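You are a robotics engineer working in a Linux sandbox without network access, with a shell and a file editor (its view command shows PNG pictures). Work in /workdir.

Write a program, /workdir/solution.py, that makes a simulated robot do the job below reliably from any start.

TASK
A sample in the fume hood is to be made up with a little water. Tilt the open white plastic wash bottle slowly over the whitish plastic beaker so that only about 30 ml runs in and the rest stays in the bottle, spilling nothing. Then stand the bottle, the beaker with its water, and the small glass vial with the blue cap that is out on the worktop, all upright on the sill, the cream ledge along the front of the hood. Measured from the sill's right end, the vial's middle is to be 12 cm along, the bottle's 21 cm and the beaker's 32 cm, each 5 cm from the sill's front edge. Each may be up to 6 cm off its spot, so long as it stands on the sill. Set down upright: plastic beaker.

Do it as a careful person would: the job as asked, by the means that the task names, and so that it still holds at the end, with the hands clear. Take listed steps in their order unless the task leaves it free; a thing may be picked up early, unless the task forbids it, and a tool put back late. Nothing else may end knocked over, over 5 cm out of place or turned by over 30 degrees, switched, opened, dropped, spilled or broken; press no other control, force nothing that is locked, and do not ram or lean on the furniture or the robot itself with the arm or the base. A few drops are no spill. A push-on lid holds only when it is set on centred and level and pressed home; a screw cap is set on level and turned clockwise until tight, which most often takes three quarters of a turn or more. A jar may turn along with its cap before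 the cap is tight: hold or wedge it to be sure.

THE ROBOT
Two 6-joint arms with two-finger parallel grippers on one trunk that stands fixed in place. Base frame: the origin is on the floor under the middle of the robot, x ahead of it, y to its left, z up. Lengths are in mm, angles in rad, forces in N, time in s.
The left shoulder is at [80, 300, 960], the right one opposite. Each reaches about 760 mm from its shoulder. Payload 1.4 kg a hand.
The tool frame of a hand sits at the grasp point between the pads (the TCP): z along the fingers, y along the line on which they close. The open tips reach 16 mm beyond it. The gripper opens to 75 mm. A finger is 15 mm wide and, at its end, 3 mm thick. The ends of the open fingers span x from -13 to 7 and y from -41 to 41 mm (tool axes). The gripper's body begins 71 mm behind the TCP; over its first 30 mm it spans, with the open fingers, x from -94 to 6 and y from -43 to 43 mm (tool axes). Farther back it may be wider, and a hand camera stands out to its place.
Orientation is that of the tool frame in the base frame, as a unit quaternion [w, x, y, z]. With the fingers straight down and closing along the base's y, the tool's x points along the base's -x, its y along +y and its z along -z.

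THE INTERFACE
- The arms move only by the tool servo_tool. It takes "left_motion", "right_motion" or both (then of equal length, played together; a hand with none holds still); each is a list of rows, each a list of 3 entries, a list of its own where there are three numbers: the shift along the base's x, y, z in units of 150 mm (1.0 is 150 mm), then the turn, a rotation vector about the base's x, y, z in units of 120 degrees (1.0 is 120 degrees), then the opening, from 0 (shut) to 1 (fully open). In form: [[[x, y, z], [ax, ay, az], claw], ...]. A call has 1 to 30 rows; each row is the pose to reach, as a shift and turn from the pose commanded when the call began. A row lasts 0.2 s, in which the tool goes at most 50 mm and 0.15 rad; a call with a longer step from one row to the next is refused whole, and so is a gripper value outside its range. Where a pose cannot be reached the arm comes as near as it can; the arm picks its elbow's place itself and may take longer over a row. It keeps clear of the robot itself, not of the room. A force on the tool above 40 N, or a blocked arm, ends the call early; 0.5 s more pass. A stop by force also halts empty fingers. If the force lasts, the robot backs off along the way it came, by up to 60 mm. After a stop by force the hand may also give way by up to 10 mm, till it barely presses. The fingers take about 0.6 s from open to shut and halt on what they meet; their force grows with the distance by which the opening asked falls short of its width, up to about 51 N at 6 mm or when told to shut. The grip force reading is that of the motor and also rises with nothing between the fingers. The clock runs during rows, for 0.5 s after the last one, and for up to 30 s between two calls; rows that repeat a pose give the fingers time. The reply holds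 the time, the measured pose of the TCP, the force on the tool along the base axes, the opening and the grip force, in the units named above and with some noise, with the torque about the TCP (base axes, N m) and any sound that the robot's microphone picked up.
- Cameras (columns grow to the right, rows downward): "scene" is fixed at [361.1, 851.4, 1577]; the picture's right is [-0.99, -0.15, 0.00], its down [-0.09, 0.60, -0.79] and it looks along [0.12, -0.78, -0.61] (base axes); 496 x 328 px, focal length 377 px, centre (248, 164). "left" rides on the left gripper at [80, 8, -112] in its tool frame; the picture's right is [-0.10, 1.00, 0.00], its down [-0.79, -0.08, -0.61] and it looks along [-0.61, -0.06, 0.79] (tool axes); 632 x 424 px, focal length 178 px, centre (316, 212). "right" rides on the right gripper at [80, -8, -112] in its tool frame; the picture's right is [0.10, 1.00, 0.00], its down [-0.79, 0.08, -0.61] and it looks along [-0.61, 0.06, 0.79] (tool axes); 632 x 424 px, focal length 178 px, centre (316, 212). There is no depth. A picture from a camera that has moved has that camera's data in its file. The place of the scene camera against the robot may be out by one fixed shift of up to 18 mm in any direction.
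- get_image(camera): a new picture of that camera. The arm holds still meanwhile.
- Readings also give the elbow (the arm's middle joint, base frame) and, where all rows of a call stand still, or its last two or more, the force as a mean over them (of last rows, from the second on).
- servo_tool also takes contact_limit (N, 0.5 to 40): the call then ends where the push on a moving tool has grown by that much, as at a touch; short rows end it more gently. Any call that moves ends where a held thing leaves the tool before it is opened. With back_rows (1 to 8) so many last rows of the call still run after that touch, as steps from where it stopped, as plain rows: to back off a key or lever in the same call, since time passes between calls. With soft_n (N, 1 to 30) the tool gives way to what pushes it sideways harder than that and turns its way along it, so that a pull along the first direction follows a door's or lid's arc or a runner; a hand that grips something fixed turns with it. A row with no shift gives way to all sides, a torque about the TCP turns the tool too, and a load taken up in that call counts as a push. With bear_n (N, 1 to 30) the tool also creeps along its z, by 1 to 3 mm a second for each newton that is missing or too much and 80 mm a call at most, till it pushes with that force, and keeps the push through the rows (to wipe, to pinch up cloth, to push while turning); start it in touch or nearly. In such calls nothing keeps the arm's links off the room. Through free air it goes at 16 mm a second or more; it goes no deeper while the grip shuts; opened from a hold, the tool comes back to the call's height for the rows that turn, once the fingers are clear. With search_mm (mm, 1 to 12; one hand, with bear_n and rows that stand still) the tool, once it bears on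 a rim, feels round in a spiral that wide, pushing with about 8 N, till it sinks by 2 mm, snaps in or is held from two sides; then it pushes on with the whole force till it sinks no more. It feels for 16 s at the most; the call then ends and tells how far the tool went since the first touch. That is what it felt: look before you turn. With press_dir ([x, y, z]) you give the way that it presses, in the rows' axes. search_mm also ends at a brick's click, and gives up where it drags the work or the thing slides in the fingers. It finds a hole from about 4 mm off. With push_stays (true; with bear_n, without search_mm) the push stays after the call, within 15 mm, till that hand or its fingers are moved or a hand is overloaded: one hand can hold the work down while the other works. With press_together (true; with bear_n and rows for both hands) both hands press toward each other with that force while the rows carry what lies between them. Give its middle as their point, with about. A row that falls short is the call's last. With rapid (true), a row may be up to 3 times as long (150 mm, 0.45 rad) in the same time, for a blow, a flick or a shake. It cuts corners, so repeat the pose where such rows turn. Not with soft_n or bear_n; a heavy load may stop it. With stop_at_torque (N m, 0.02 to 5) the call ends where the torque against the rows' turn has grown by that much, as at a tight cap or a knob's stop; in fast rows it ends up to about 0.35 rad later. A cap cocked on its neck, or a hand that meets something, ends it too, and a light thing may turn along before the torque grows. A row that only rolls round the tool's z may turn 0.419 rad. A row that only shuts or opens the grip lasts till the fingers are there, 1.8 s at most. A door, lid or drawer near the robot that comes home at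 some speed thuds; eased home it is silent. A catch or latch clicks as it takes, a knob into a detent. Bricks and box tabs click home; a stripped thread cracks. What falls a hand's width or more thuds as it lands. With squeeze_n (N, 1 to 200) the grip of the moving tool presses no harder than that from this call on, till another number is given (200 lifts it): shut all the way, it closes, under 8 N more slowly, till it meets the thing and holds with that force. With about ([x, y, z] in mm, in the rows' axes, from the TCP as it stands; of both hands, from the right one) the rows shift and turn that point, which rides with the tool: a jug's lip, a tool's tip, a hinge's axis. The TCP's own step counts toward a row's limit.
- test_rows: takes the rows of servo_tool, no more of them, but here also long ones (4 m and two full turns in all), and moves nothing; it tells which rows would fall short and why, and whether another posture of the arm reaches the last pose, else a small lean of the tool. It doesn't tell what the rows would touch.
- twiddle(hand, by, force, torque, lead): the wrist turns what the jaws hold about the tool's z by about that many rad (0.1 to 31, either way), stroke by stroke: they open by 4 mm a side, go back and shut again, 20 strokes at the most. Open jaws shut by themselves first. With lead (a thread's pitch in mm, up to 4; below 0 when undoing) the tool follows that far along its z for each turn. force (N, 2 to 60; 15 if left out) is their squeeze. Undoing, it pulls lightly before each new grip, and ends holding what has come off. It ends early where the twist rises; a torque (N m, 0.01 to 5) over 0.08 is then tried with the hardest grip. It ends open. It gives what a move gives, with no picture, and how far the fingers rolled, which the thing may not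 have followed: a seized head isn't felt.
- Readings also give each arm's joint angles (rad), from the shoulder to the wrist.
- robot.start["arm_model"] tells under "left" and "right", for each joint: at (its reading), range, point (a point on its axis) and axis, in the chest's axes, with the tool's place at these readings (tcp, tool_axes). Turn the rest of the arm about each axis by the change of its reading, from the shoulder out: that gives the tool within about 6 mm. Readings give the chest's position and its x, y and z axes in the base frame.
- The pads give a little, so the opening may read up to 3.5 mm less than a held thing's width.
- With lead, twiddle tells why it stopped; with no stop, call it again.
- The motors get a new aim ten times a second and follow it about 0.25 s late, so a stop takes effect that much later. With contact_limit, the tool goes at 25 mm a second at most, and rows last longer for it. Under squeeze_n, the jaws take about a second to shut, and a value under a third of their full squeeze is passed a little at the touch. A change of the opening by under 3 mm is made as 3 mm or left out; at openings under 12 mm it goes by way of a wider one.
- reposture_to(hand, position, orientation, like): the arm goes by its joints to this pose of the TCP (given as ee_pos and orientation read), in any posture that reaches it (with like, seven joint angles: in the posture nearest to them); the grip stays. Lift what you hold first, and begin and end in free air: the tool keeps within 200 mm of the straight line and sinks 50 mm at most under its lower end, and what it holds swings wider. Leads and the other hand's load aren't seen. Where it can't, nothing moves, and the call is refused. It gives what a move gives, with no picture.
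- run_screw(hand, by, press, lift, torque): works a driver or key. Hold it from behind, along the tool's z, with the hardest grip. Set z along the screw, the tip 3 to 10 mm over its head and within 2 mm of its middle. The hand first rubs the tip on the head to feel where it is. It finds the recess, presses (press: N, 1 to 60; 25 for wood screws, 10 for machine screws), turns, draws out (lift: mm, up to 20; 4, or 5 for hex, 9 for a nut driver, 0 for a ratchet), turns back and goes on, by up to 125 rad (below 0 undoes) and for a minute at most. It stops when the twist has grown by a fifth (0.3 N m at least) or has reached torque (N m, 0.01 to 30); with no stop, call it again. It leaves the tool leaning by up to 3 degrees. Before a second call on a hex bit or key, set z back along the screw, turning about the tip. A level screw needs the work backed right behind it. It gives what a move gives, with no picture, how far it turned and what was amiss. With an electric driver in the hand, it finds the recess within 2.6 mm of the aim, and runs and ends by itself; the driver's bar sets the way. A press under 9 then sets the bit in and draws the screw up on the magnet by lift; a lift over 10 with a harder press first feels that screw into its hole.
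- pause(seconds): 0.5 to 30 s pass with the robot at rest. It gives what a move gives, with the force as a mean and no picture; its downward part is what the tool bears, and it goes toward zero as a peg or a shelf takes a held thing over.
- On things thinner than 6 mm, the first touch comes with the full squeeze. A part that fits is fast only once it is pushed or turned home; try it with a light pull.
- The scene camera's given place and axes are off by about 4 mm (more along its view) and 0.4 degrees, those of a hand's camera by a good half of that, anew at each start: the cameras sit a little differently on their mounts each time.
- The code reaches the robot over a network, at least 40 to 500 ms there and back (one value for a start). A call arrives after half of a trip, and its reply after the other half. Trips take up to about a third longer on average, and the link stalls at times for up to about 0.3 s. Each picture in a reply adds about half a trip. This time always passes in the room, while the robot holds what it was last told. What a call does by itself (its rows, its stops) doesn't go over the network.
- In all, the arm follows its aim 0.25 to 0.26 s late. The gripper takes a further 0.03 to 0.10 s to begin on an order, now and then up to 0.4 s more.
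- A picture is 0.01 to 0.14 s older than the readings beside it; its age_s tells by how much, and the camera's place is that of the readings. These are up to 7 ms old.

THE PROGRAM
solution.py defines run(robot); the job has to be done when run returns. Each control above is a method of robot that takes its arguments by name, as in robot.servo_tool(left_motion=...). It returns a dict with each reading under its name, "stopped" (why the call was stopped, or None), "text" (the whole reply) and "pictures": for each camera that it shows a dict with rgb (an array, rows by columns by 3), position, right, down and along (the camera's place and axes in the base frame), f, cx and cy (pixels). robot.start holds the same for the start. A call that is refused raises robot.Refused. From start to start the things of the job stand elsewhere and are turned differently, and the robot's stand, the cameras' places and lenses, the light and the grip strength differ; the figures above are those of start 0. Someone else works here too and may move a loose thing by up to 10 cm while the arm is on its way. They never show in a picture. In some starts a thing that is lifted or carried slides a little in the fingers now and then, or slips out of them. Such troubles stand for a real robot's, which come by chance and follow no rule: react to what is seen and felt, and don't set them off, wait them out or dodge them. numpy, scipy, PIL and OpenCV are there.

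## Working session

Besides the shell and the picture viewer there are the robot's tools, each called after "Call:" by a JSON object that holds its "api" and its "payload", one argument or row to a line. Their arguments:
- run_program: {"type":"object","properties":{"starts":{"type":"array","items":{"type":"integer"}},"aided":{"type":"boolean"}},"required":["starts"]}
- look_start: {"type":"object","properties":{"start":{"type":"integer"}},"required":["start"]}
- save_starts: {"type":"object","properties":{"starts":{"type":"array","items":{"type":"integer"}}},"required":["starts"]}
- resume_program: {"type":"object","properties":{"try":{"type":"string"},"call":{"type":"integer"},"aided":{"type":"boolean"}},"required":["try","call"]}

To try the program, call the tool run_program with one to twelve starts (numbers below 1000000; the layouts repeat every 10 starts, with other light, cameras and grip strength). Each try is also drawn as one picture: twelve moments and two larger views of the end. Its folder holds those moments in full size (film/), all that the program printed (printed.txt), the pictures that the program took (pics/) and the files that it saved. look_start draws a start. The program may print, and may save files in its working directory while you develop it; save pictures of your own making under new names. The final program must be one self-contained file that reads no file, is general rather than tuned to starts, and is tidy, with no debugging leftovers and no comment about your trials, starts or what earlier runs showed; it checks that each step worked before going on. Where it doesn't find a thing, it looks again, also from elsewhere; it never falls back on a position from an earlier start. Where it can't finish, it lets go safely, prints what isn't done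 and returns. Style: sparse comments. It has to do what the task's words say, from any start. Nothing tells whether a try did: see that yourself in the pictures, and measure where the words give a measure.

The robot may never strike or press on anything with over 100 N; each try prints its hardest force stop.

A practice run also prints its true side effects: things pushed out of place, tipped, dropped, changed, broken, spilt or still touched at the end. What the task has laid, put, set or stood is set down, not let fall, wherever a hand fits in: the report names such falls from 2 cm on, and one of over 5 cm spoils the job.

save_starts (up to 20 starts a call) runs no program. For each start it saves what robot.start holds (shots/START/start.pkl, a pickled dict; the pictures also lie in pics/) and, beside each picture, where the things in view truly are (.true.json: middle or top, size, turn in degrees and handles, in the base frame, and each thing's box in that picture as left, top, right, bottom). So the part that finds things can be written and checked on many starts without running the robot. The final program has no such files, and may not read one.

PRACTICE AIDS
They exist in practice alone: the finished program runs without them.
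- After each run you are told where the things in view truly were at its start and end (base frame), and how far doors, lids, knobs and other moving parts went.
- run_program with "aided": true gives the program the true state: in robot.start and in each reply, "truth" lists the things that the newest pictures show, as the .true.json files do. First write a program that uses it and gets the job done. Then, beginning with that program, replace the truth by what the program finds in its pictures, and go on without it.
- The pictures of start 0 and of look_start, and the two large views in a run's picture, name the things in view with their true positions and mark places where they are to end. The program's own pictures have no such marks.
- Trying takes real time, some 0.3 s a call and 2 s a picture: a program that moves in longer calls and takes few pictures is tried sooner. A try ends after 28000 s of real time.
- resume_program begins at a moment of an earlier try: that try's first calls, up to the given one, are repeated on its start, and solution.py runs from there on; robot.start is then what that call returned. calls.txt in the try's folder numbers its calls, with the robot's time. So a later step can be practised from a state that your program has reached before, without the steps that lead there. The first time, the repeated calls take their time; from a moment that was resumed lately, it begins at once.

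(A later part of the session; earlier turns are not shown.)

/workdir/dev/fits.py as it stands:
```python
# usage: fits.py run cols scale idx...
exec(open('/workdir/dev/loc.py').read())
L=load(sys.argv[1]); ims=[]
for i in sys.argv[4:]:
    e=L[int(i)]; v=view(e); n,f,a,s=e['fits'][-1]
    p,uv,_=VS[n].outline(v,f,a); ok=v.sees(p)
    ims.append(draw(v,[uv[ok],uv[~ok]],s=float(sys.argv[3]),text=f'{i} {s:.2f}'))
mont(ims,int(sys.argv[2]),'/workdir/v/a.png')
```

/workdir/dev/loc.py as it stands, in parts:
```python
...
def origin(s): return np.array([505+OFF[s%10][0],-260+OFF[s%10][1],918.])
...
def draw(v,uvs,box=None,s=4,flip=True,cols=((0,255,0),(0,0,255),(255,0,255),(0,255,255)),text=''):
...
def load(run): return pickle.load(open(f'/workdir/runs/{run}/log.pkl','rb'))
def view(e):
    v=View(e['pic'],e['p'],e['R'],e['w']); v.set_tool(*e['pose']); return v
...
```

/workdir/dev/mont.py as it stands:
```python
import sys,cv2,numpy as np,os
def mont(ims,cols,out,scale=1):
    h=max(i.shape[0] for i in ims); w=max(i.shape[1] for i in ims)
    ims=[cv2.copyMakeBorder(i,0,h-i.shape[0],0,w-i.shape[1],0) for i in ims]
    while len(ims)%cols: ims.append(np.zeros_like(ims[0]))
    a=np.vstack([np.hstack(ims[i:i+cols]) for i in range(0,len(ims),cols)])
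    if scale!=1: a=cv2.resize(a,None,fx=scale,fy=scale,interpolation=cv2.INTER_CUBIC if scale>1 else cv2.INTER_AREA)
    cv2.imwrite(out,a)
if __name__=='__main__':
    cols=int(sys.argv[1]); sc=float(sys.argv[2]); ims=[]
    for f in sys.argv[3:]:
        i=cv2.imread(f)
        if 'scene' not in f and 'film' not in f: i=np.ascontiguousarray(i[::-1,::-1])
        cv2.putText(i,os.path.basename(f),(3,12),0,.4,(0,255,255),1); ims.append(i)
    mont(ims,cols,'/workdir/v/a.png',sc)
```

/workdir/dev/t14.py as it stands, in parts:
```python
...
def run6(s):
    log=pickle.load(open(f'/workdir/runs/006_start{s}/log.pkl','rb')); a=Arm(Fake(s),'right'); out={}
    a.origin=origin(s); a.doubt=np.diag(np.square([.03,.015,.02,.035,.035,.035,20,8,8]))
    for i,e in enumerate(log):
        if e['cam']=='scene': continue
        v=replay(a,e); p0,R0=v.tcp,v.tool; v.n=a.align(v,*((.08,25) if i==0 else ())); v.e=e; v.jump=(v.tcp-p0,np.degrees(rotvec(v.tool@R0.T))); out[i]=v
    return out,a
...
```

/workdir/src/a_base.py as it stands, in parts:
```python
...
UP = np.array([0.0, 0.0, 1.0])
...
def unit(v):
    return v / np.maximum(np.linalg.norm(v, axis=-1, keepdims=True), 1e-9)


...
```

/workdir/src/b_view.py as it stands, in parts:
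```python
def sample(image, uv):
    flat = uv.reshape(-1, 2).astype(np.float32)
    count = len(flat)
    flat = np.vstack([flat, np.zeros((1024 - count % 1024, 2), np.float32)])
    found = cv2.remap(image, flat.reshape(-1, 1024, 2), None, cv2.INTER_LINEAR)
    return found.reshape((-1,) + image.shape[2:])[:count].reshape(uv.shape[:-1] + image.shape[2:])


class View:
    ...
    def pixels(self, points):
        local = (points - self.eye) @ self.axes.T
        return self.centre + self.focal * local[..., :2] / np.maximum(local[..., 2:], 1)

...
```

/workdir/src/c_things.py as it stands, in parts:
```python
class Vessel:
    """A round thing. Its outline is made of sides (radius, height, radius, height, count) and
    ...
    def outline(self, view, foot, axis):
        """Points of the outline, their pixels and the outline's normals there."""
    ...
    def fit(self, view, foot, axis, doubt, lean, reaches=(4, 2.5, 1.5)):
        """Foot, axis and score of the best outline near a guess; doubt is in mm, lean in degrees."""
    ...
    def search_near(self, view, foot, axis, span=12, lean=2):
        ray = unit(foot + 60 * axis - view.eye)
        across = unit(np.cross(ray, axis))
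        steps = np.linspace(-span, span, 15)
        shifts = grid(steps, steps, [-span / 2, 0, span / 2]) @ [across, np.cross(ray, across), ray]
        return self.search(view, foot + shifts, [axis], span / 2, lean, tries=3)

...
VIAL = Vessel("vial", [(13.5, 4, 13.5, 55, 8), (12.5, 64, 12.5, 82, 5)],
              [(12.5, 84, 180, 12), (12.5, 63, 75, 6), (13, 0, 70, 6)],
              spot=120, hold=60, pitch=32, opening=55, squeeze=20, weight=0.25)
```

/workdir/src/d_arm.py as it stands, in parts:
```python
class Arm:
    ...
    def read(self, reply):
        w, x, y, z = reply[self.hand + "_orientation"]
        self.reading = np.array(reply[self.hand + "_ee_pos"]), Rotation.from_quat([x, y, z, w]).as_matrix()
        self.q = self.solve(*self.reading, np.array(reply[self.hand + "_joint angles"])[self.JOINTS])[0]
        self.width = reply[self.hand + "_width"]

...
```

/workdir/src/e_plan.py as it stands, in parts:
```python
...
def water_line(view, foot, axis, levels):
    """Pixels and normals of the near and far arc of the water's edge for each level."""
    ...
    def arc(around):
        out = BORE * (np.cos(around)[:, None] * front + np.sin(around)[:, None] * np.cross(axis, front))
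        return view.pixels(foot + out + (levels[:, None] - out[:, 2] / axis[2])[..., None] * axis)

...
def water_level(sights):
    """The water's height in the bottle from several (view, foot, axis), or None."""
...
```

View /workdir/v/a.png

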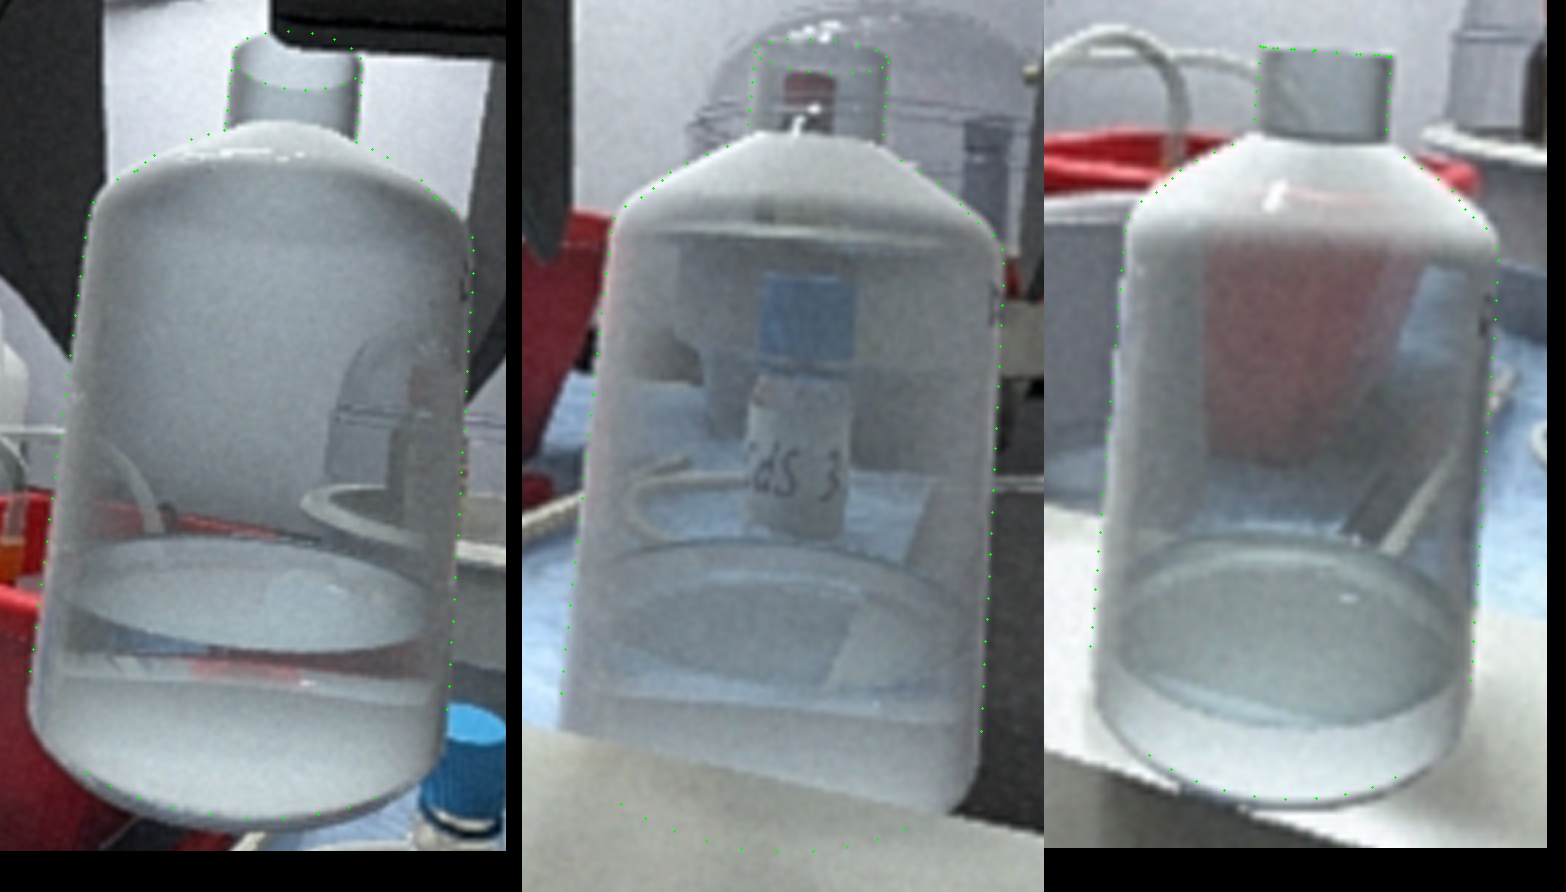

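```bash
cd /workdir/dev; cat > t26.py <<'E'
from t14 import *
def pr(v,f,a,h=72):
    at=a@v.tool; return np.r_[(f+h*a-v.tcp)@v.tool,np.degrees(np.arctan2(-at[2], -at[0])), np.degrees(at[1])]
S=[(37,8,37,87,22)]; N=[(13.2,113,13.2,125,5)]; SH=[(36.3,93,31,97.3,2),(31,97.3,15.5,108,3)]
R=[(13.2,127,180,18),(33,2.8,45,10)]
M={'nosh':Vessel('b',S+N,R,0,72,25,75,25,1),'sh':Vessel('b',S+N+SH,R,0,72,25,75,25,1),'sh2':Vessel('b',S+N+[(36.3,93,31,97.3,2)],R,0,72,25,75,25,1)}
L=load('007_start3'); sets={'007':[view(L[i]) for i in (7,8,9,10,18,19,20,21,22,23)]}
for s in (0,3):
    V,a=run6(s); sets['006_%d'%s]=[V[i] for i in (5,6,7,8,9,36,37,38,39,40)]
def base(v,f,a):
    fr=unit(np.cross(np.cross(a,v.eye-f),a)); th=np.radians(np.linspace(-40,40,40)); z=np.arange(0,6,.05)
    out=np.cos(th)[:,None]*fr+np.sin(th)[:,None]*np.cross(a,fr)
    sh=sample(v.smooth,v.pixels(f+33*out+z[:,None,None]*a)).mean((1,2))
    return z[5+(sh[10:]-sh[:-10]).argmax()]
rng=np.random.default_rng(0)
for k,vs in sets.items():
  for n,m in M.items():
    out=[]
    for v in vs:
        a=v.tool@np.array([-np.cos(.5),0,-np.sin(.5)]); f=v.tcp-72*a+rng.normal(0,2,3)
        f,a,s=m.search_near(v,f,a,10,6); f,a,s=m.fit(v,f,a,2,2,(2,1.5)); l=water_level([(v,f,a)]) or np.nan; out.append(np.r_[pr(v,f,a),s,l,base(v,f,a)])
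    out=np.array(out); print(k,n,'pitch',out[:,3],'\n     lev',out[:,6],'\n     lev-base',out[:,6]-out[:,7]+2.8)
E
python3 t26.py
```

```text
007 nosh pitch [31.1 30.6 30.5 30.8 30.5 30.9 30.6 30.8 31.1 31.1] 
     lev [26.2 25.  24.9 24.7 14.6 14.8 14.7 15.6 70.5 74.1] 
     lev-base [24.2 24.9 24.9 24.6 14.6 14.8 14.7 15.6 70.5 74.1]
007 sh pitch [29.8 31.7 30.5 30.8 30.5 32.2 30.7 30.9 31.3 31.2] 
     lev [24.5 26.6 24.9 24.7 14.6 16.3 14.8 15.6 70.6 74.1] 
     lev-base [24.5 24.6 24.8 24.7 14.6 14.4 14.8 15.5 70.6 74.2]
007 sh2 pitch [29.9 30.6 30.5 30.8 30.5 30.8 30.6 30.9 31.2 31.3] 
     lev [24.6 25.  24.9 24.7 14.6 14.8 14.7 15.6 70.7 74.2] 
     lev-base [24.5 25.  24.8 24.7 14.6 14.8 14.7 15.5 70.7 74.3]
006_0 nosh pitch [30.9 32.3 32.2 32.4 32.4 33.9 34.  34.  34.  33.9] 
     lev [67.5 23.  23.  23.  22.9 19.6 19.5 19.6 19.6 60. ] 
     lev-base [67.6 23.  23.1 23.1 23.  19.7 19.7 19.7 19.8 59.9]
006_0 sh pitch [31.  32.4 32.4 32.2 32.4 33.7 34.1 34.1 34.  34.2] 
     lev [67.5 23.  23.  23.  23.  19.6 19.5 19.6 19.6 60.2] 
     lev-base [67.6 23.  23.1 23.1 23.  19.7 19.7 19.7 19.8 60.1]
006_0 sh2 pitch [31.  32.9 32.4 32.3 32.3 33.7 34.1 34.1 34.1 34.1] 
     lev [67.6 24.6 23.  23.  23.  19.6 19.6 19.6 19.7 60.1] 
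     lev-base [67.7 22.7 23.1 23.1 23.1 19.8 19.7 19.7 19.8 60. ]
006_3 nosh pitch [28.  27.5 27.6 28.7 29.5 29.9 28.7 29.8 27.6 27.7] 
     lev [68.5 25.4 25.5 25.6 25.6 18.1 19.6 18.  18.  59.4] 
     lev-base [66.5 25.5 25.5 25.6 25.6 18.1 19.7 18.  20.  59.4]
006_3 sh pitch [26.6 28.7 30.9 28.8 29.6 30.  27.9 27.6 29.9 27.7] 
     lev [66.9 25.6 27.  25.6 25.6 18.2 18.  17.9 18.1 59.4] 
     lev-base [66.8 25.6 25.1 25.6 25.7 18.2 20.  19.9 18.1 59.4]
006_3 sh2 pitch [26.6 29.8 28.6 28.8 29.6 27.7 27.7 29.5 27.7 28. ] 
     lev [67.  25.6 25.6 25.6 25.6 18.  18.  18.  18.  59.5] 
     lev-base [66.9 25.7 25.6 25.6 25.6 20.  20.  18.  20.  59.5]
```

```bash
cd /workdir/dev; cat > t27.py <<'E'
from t14 import *
S=[(37,8,37,87,22)]; N=[(13.2,113,13.2,125,5)]
R=[(13.2,127,180,18),(33,2.8,45,10)]
m=Vessel('b',S+N+[(36.3,93,31,97.3,2)],R,0,72,25,75,25,1)
L=load('007_start3'); sets={'007':[view(L[i]) for i in (8,9,10,18,19,20)]}
for s in (0,3):
    V,a=run6(s); sets['006_%d'%s]=[V[i] for i in (6,7,9,36,37,39)]
ims=[]
for k,vs in sets.items():
    for v in vs:
        a=v.tool@np.array([-np.cos(.5),0,-np.sin(.5)]); f=v.tcp-72*a
        f,a,s=m.search_near(v,f,a,10,6); f,a,s=m.fit(v,f,a,2,2,(2,1.5))
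        fr=unit(np.cross(np.cross(a,v.eye-f),a)); th=np.radians(np.linspace(-50,50,120)); z=np.arange(30,-4,-.1)
        out=np.cos(th)[:,None]*fr+np.sin(th)[:,None]*np.cross(a,fr)
        r=np.interp(z,[5,9],[33,35.8])*0+33
        im=sample(v.smooth,v.pixels(f+r[:,None,None]*out+z[:,None,None]*a))
        pf=np.median(im.mean(-1)[:,15:-15],1); o=np.zeros((len(z),250,3),np.uint8); o[:,:120]=im[...,::-1]
        cv2.polylines(o,[np.c_[120+pf/2,np.arange(len(z))].astype(np.int32)],False,(0,255,0)); cv2.line(o,(110,272),(130,272),(0,0,255))
        ims.append(o)
mont(ims,6,'/workdir/v/a.png')
E
python3 t27.py
```

```text
(no output)
```

View /workdir/v/a.png

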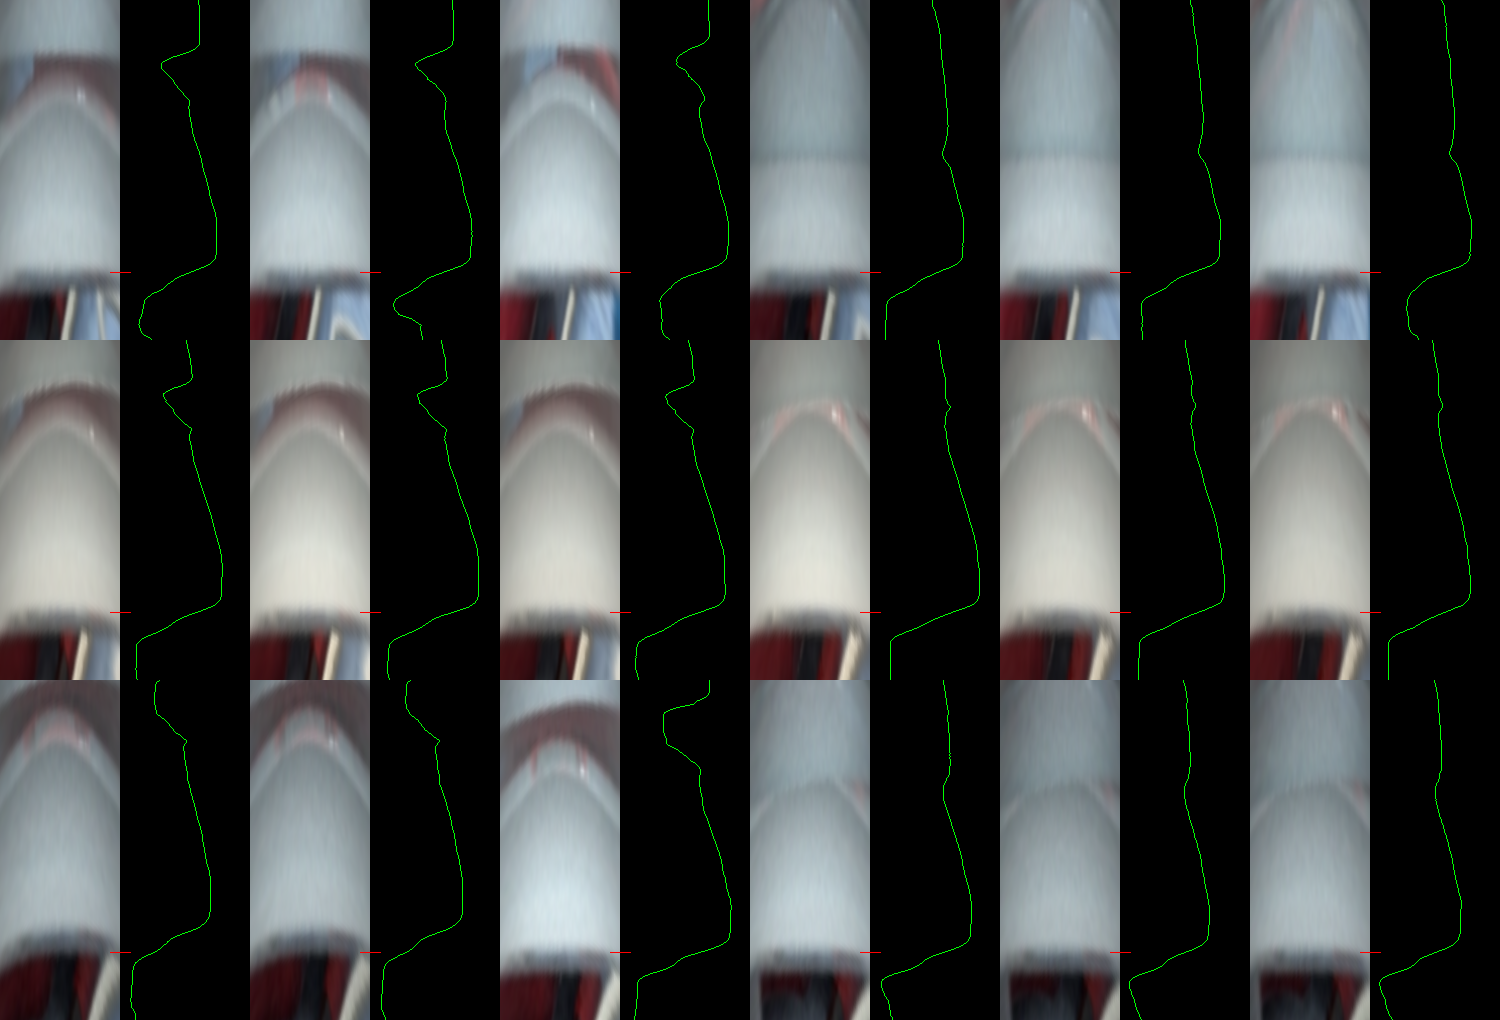

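```bash
cd /workdir/dev; cat > t28.py <<'E'
from t14 import *
S=[(37,8,37,87,22)]; N=[(13.2,113,13.2,125,5)]
R=[(13.2,127,180,18),(33,2.8,45,10)]
m=Vessel('b',S+N+[(36.3,93,31,97.3,2)],R,0,72,25,75,25,1)
L=load('007_start3'); sets={'007':[view(L[i]) for i in (8,9,10,18,19,20)]}
for s in (0,3):
    V,a=run6(s); sets['006_%d'%s]=[V[i] for i in (6,7,9,36,37,39)]
def base(v,f,a):
    fr=unit(np.cross(np.cross(a,v.eye-f),a)); th=np.radians(np.linspace(-35,35,40)); z=np.arange(9,-2,-.05)
    out=np.cos(th)[:,None]*fr+np.sin(th)[:,None]*np.cross(a,fr)
    sh=np.median(sample(v.smooth,v.pixels(f+33*out+z[:,None,None]*a)).mean(2),1)
    return z[(sh<.85*np.maximum.accumulate(sh)).argmax()]
ims=[]
for k,vs in sets.items():
    for v in vs:
        a=v.tool@np.array([-np.cos(.5),0,-np.sin(.5)]); f=v.tcp-72*a
        f,a,s=m.search_near(v,f,a,10,6); b0=base(v,f,a); f,a,s=m.fit(v,f+(b0-3.1)*a,a,1,1.5,(1.2,1.2)); b=base(v,f,a); f=f+(b-3.1)*a
        l=water_level([(v,f,a)])
        z=l+np.arange(5,-5,-.05); uv,n=water_line(v,f,a,z)
        im=sample(v.smooth,uv); o=np.zeros((len(z),250,3),np.uint8); o[:,:120]=np.repeat(im[...,::-1],2,1)
        res=[]
        for sl,c in((slice(3,22),(0,255,0)),(slice(30,55),(0,255,255))):
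            pf=im[:,sl].mean((1,2)); cv2.polylines(o,[np.c_[185+(pf-pf.mean())*1.5,np.arange(len(z))].astype(np.int32)],False,c)
        cv2.line(o,(110,100),(130,100),(0,0,255)); at=a@v.tool
        cv2.putText(o,'%.1f b%.1f %.1f p%.1f'%(l,b0,b,np.degrees(np.arctan2(-at[2], -at[0]))),(3,12),0,.45,(0,255,255)); ims.append(o)
mont(ims,6,'/workdir/v/a.png')
E
python3 t28.py
```

```text
(no output)
```

View /workdir/v/a.png

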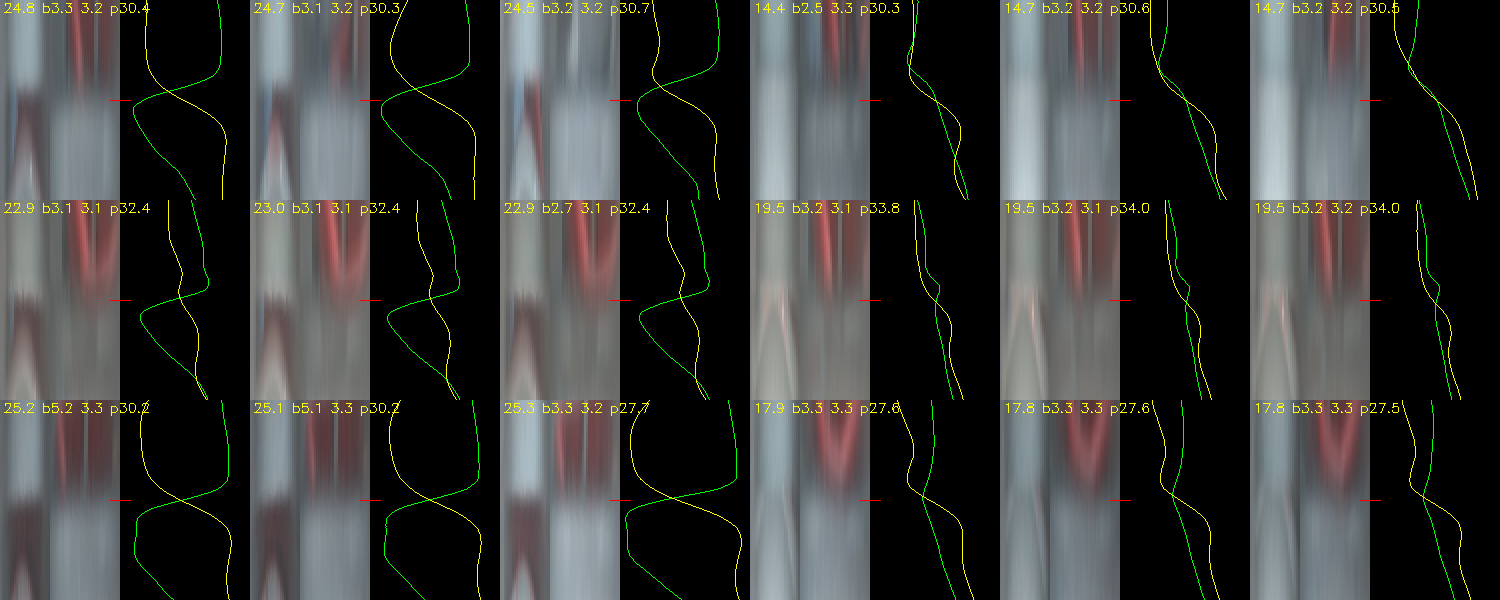

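```bash
cd /workdir
cat > dev/t29.py <<'E'
exec(open('/workdir/dev/loc.py').read())
L=load('007_start3'); o=origin(3)
for n in ('sample vial','blue cap'): print(L[44]['truth'].get(n))
ims=[]
def unwrap(v,f,a,m,R,H,k):
    zs=np.arange(H+8,-8,-1/k); fr=unit(np.cross(np.cross(a,v.eye-f),a)); sd=np.cross(a,fr); rs=np.arange(-R-8,R+8,1/k)
    P=f+rs[None,:,None]*sd+zs[:,None,None]*a
    return P
for i,m in ((38,VIAL),(39,VIAL),(41,VIAL),(43,VIAL),(44,VIAL)):
    v=view(L[i]); n,f,a,s=L[i]['fits'][-1]
    p,uv,_=m.outline(v,f,a); ims.append(draw(v,[uv],s=5,text=str(i)))
mont(ims,5,'/workdir/v/a.png')
E
python3 dev/t29.py; cp v/a.png v/b.png; python3 dev/fits.py 007_start3 5 4 26 28 30 32 34
```

```text
{'name': 'sample vial', 'centre': [455.0, -142.0, 958.0], 'size': [27.0, 27.0, 80.0], 'yaw': -81.0, 'tilt': 0, 'foot_top_z': [918.0, 998.0]}
{'name': 'blue cap', 'centre': [455.0, -142.0, 991.0], 'size': [25.0, 25.0, 21.0], 'yaw': -81.0, 'tilt': 0, 'foot_top_z': [980.0, 1001.0]}
```

View /workdir/v/b.png

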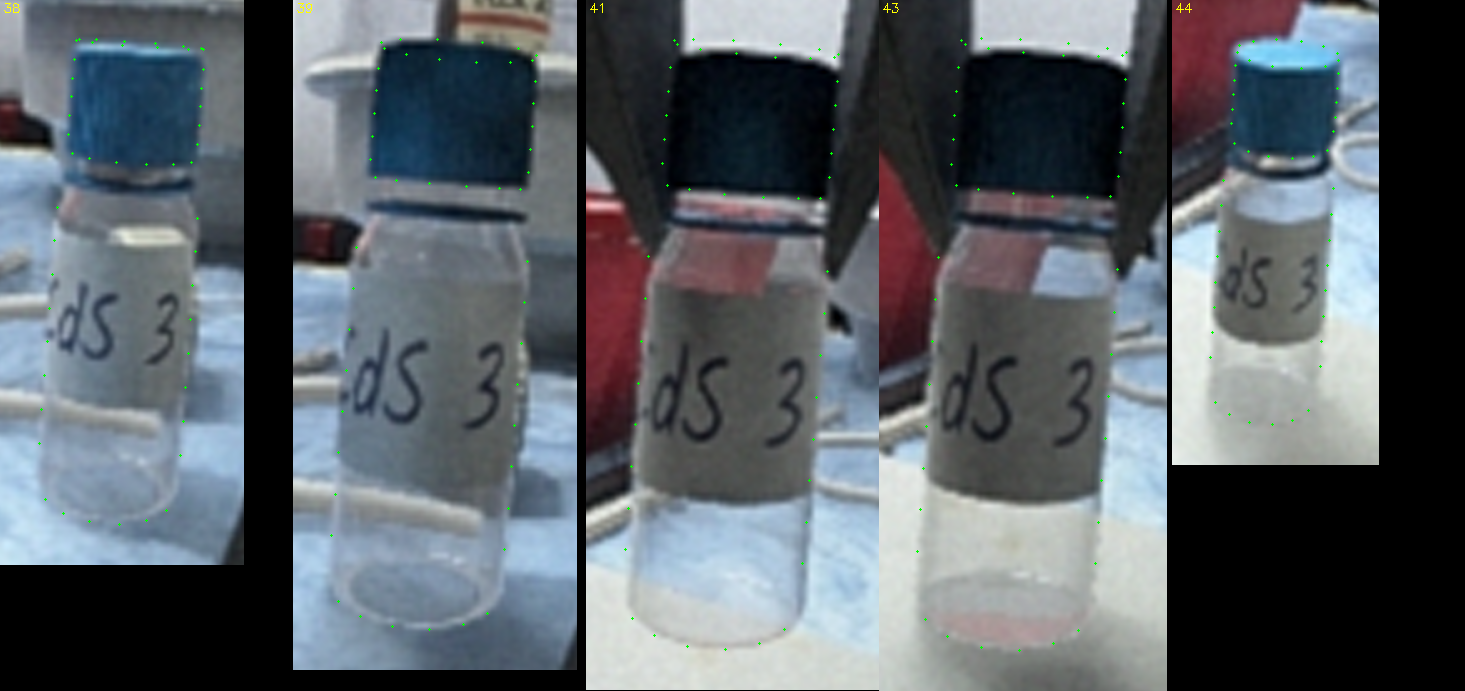

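View /workdir/v/a.png

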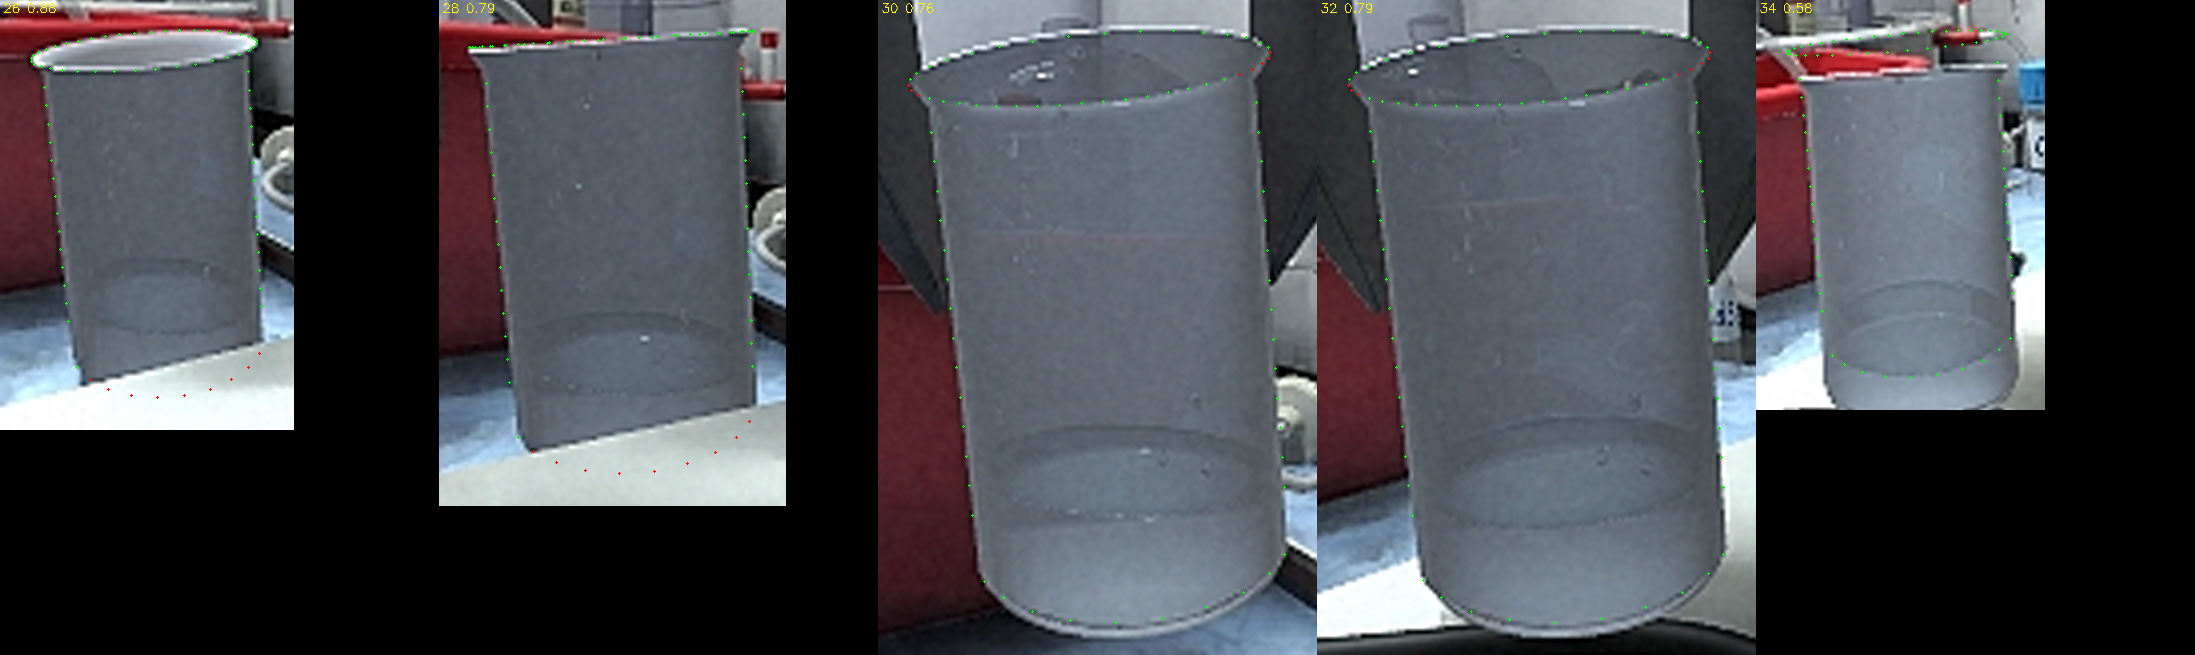

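```bash
cd /workdir; cat > dev/t30.py <<'E'
exec(open('/workdir/dev/loc.py').read())
L=load('007_start3'); o=origin(3)
m=Vessel('vial',[(13.5,4,13.5,48,8),(12.5,64,12.5,81,5)],[(12.5,83,75,7),(12.5,62,75,7)],0,44,42,50,20,.25)
ims=[]
def unwrap(v,f,a,r,z,back=0,k=6):
    fr=unit(np.cross(np.cross(a,v.eye-f),a)); th=np.radians(np.linspace(-80,80,161)+back)
    out=np.cos(th)[:,None]*fr+np.sin(th)[:,None]*np.cross(a,fr)
    z=np.arange(z[1],z[0],-1/k); im=sample(v.rgb.astype(np.float32),v.pixels(f+r*out+z[:,None,None]*a))[...,::-1]
    im=np.clip((im-im.mean())*(2.5 if r>20 else 1)+128,0,255).astype(np.uint8).copy()
    for zz in range(0,int(z[0]),2):
        y=int((z[0]-zz)*k); cv2.line(im,(78,y),(82+6*(zz%10==0),y),(0,255,0))
    return im
for i in (38,39,42,44):
    v=view(L[i]); n,f,a,s=L[i]['fits'][-1]
    t=L[i]['truth']['sample vial']; print(t['tilt'])
    if i!=42: f=f+60*(a-UP); a=UP
    f,a,s=m.fit(v,f,a,4,.05 if i!=42 else 3); print(i,f,s,f+40*a-(t['centre']-o))
    ims.append(unwrap(v,f,a,13.3,(-5,90)))
for i in (31,32):
    v=view(L[i]); n,f,a,s=L[i]['fits'][-1]
    ims+=[unwrap(v,f,a,28.8,(-5,42),0,12),unwrap(v,f,a,28.8,(-5,42),180,12)]
mont(ims,8,'/workdir/v/a.png')
E
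python3 dev/t30.py
```

```text
0
38 [219.8 124.8 -24.3] 0.6261226268598605 [ 4.8  4.8 -2.3]
0
39 [217.3 124.1 -23.8] 0.6904424399409568 [ 2.3  4.1 -1.8]
5
42 [ 51.3 120.8   8.1] 0.8422786187906858 [ 3.9  5.3 -0.1]
0
44 [ 56.  121.7  -1.3] 0.7662617554666495 [ 6.   3.7 -1.3]
```

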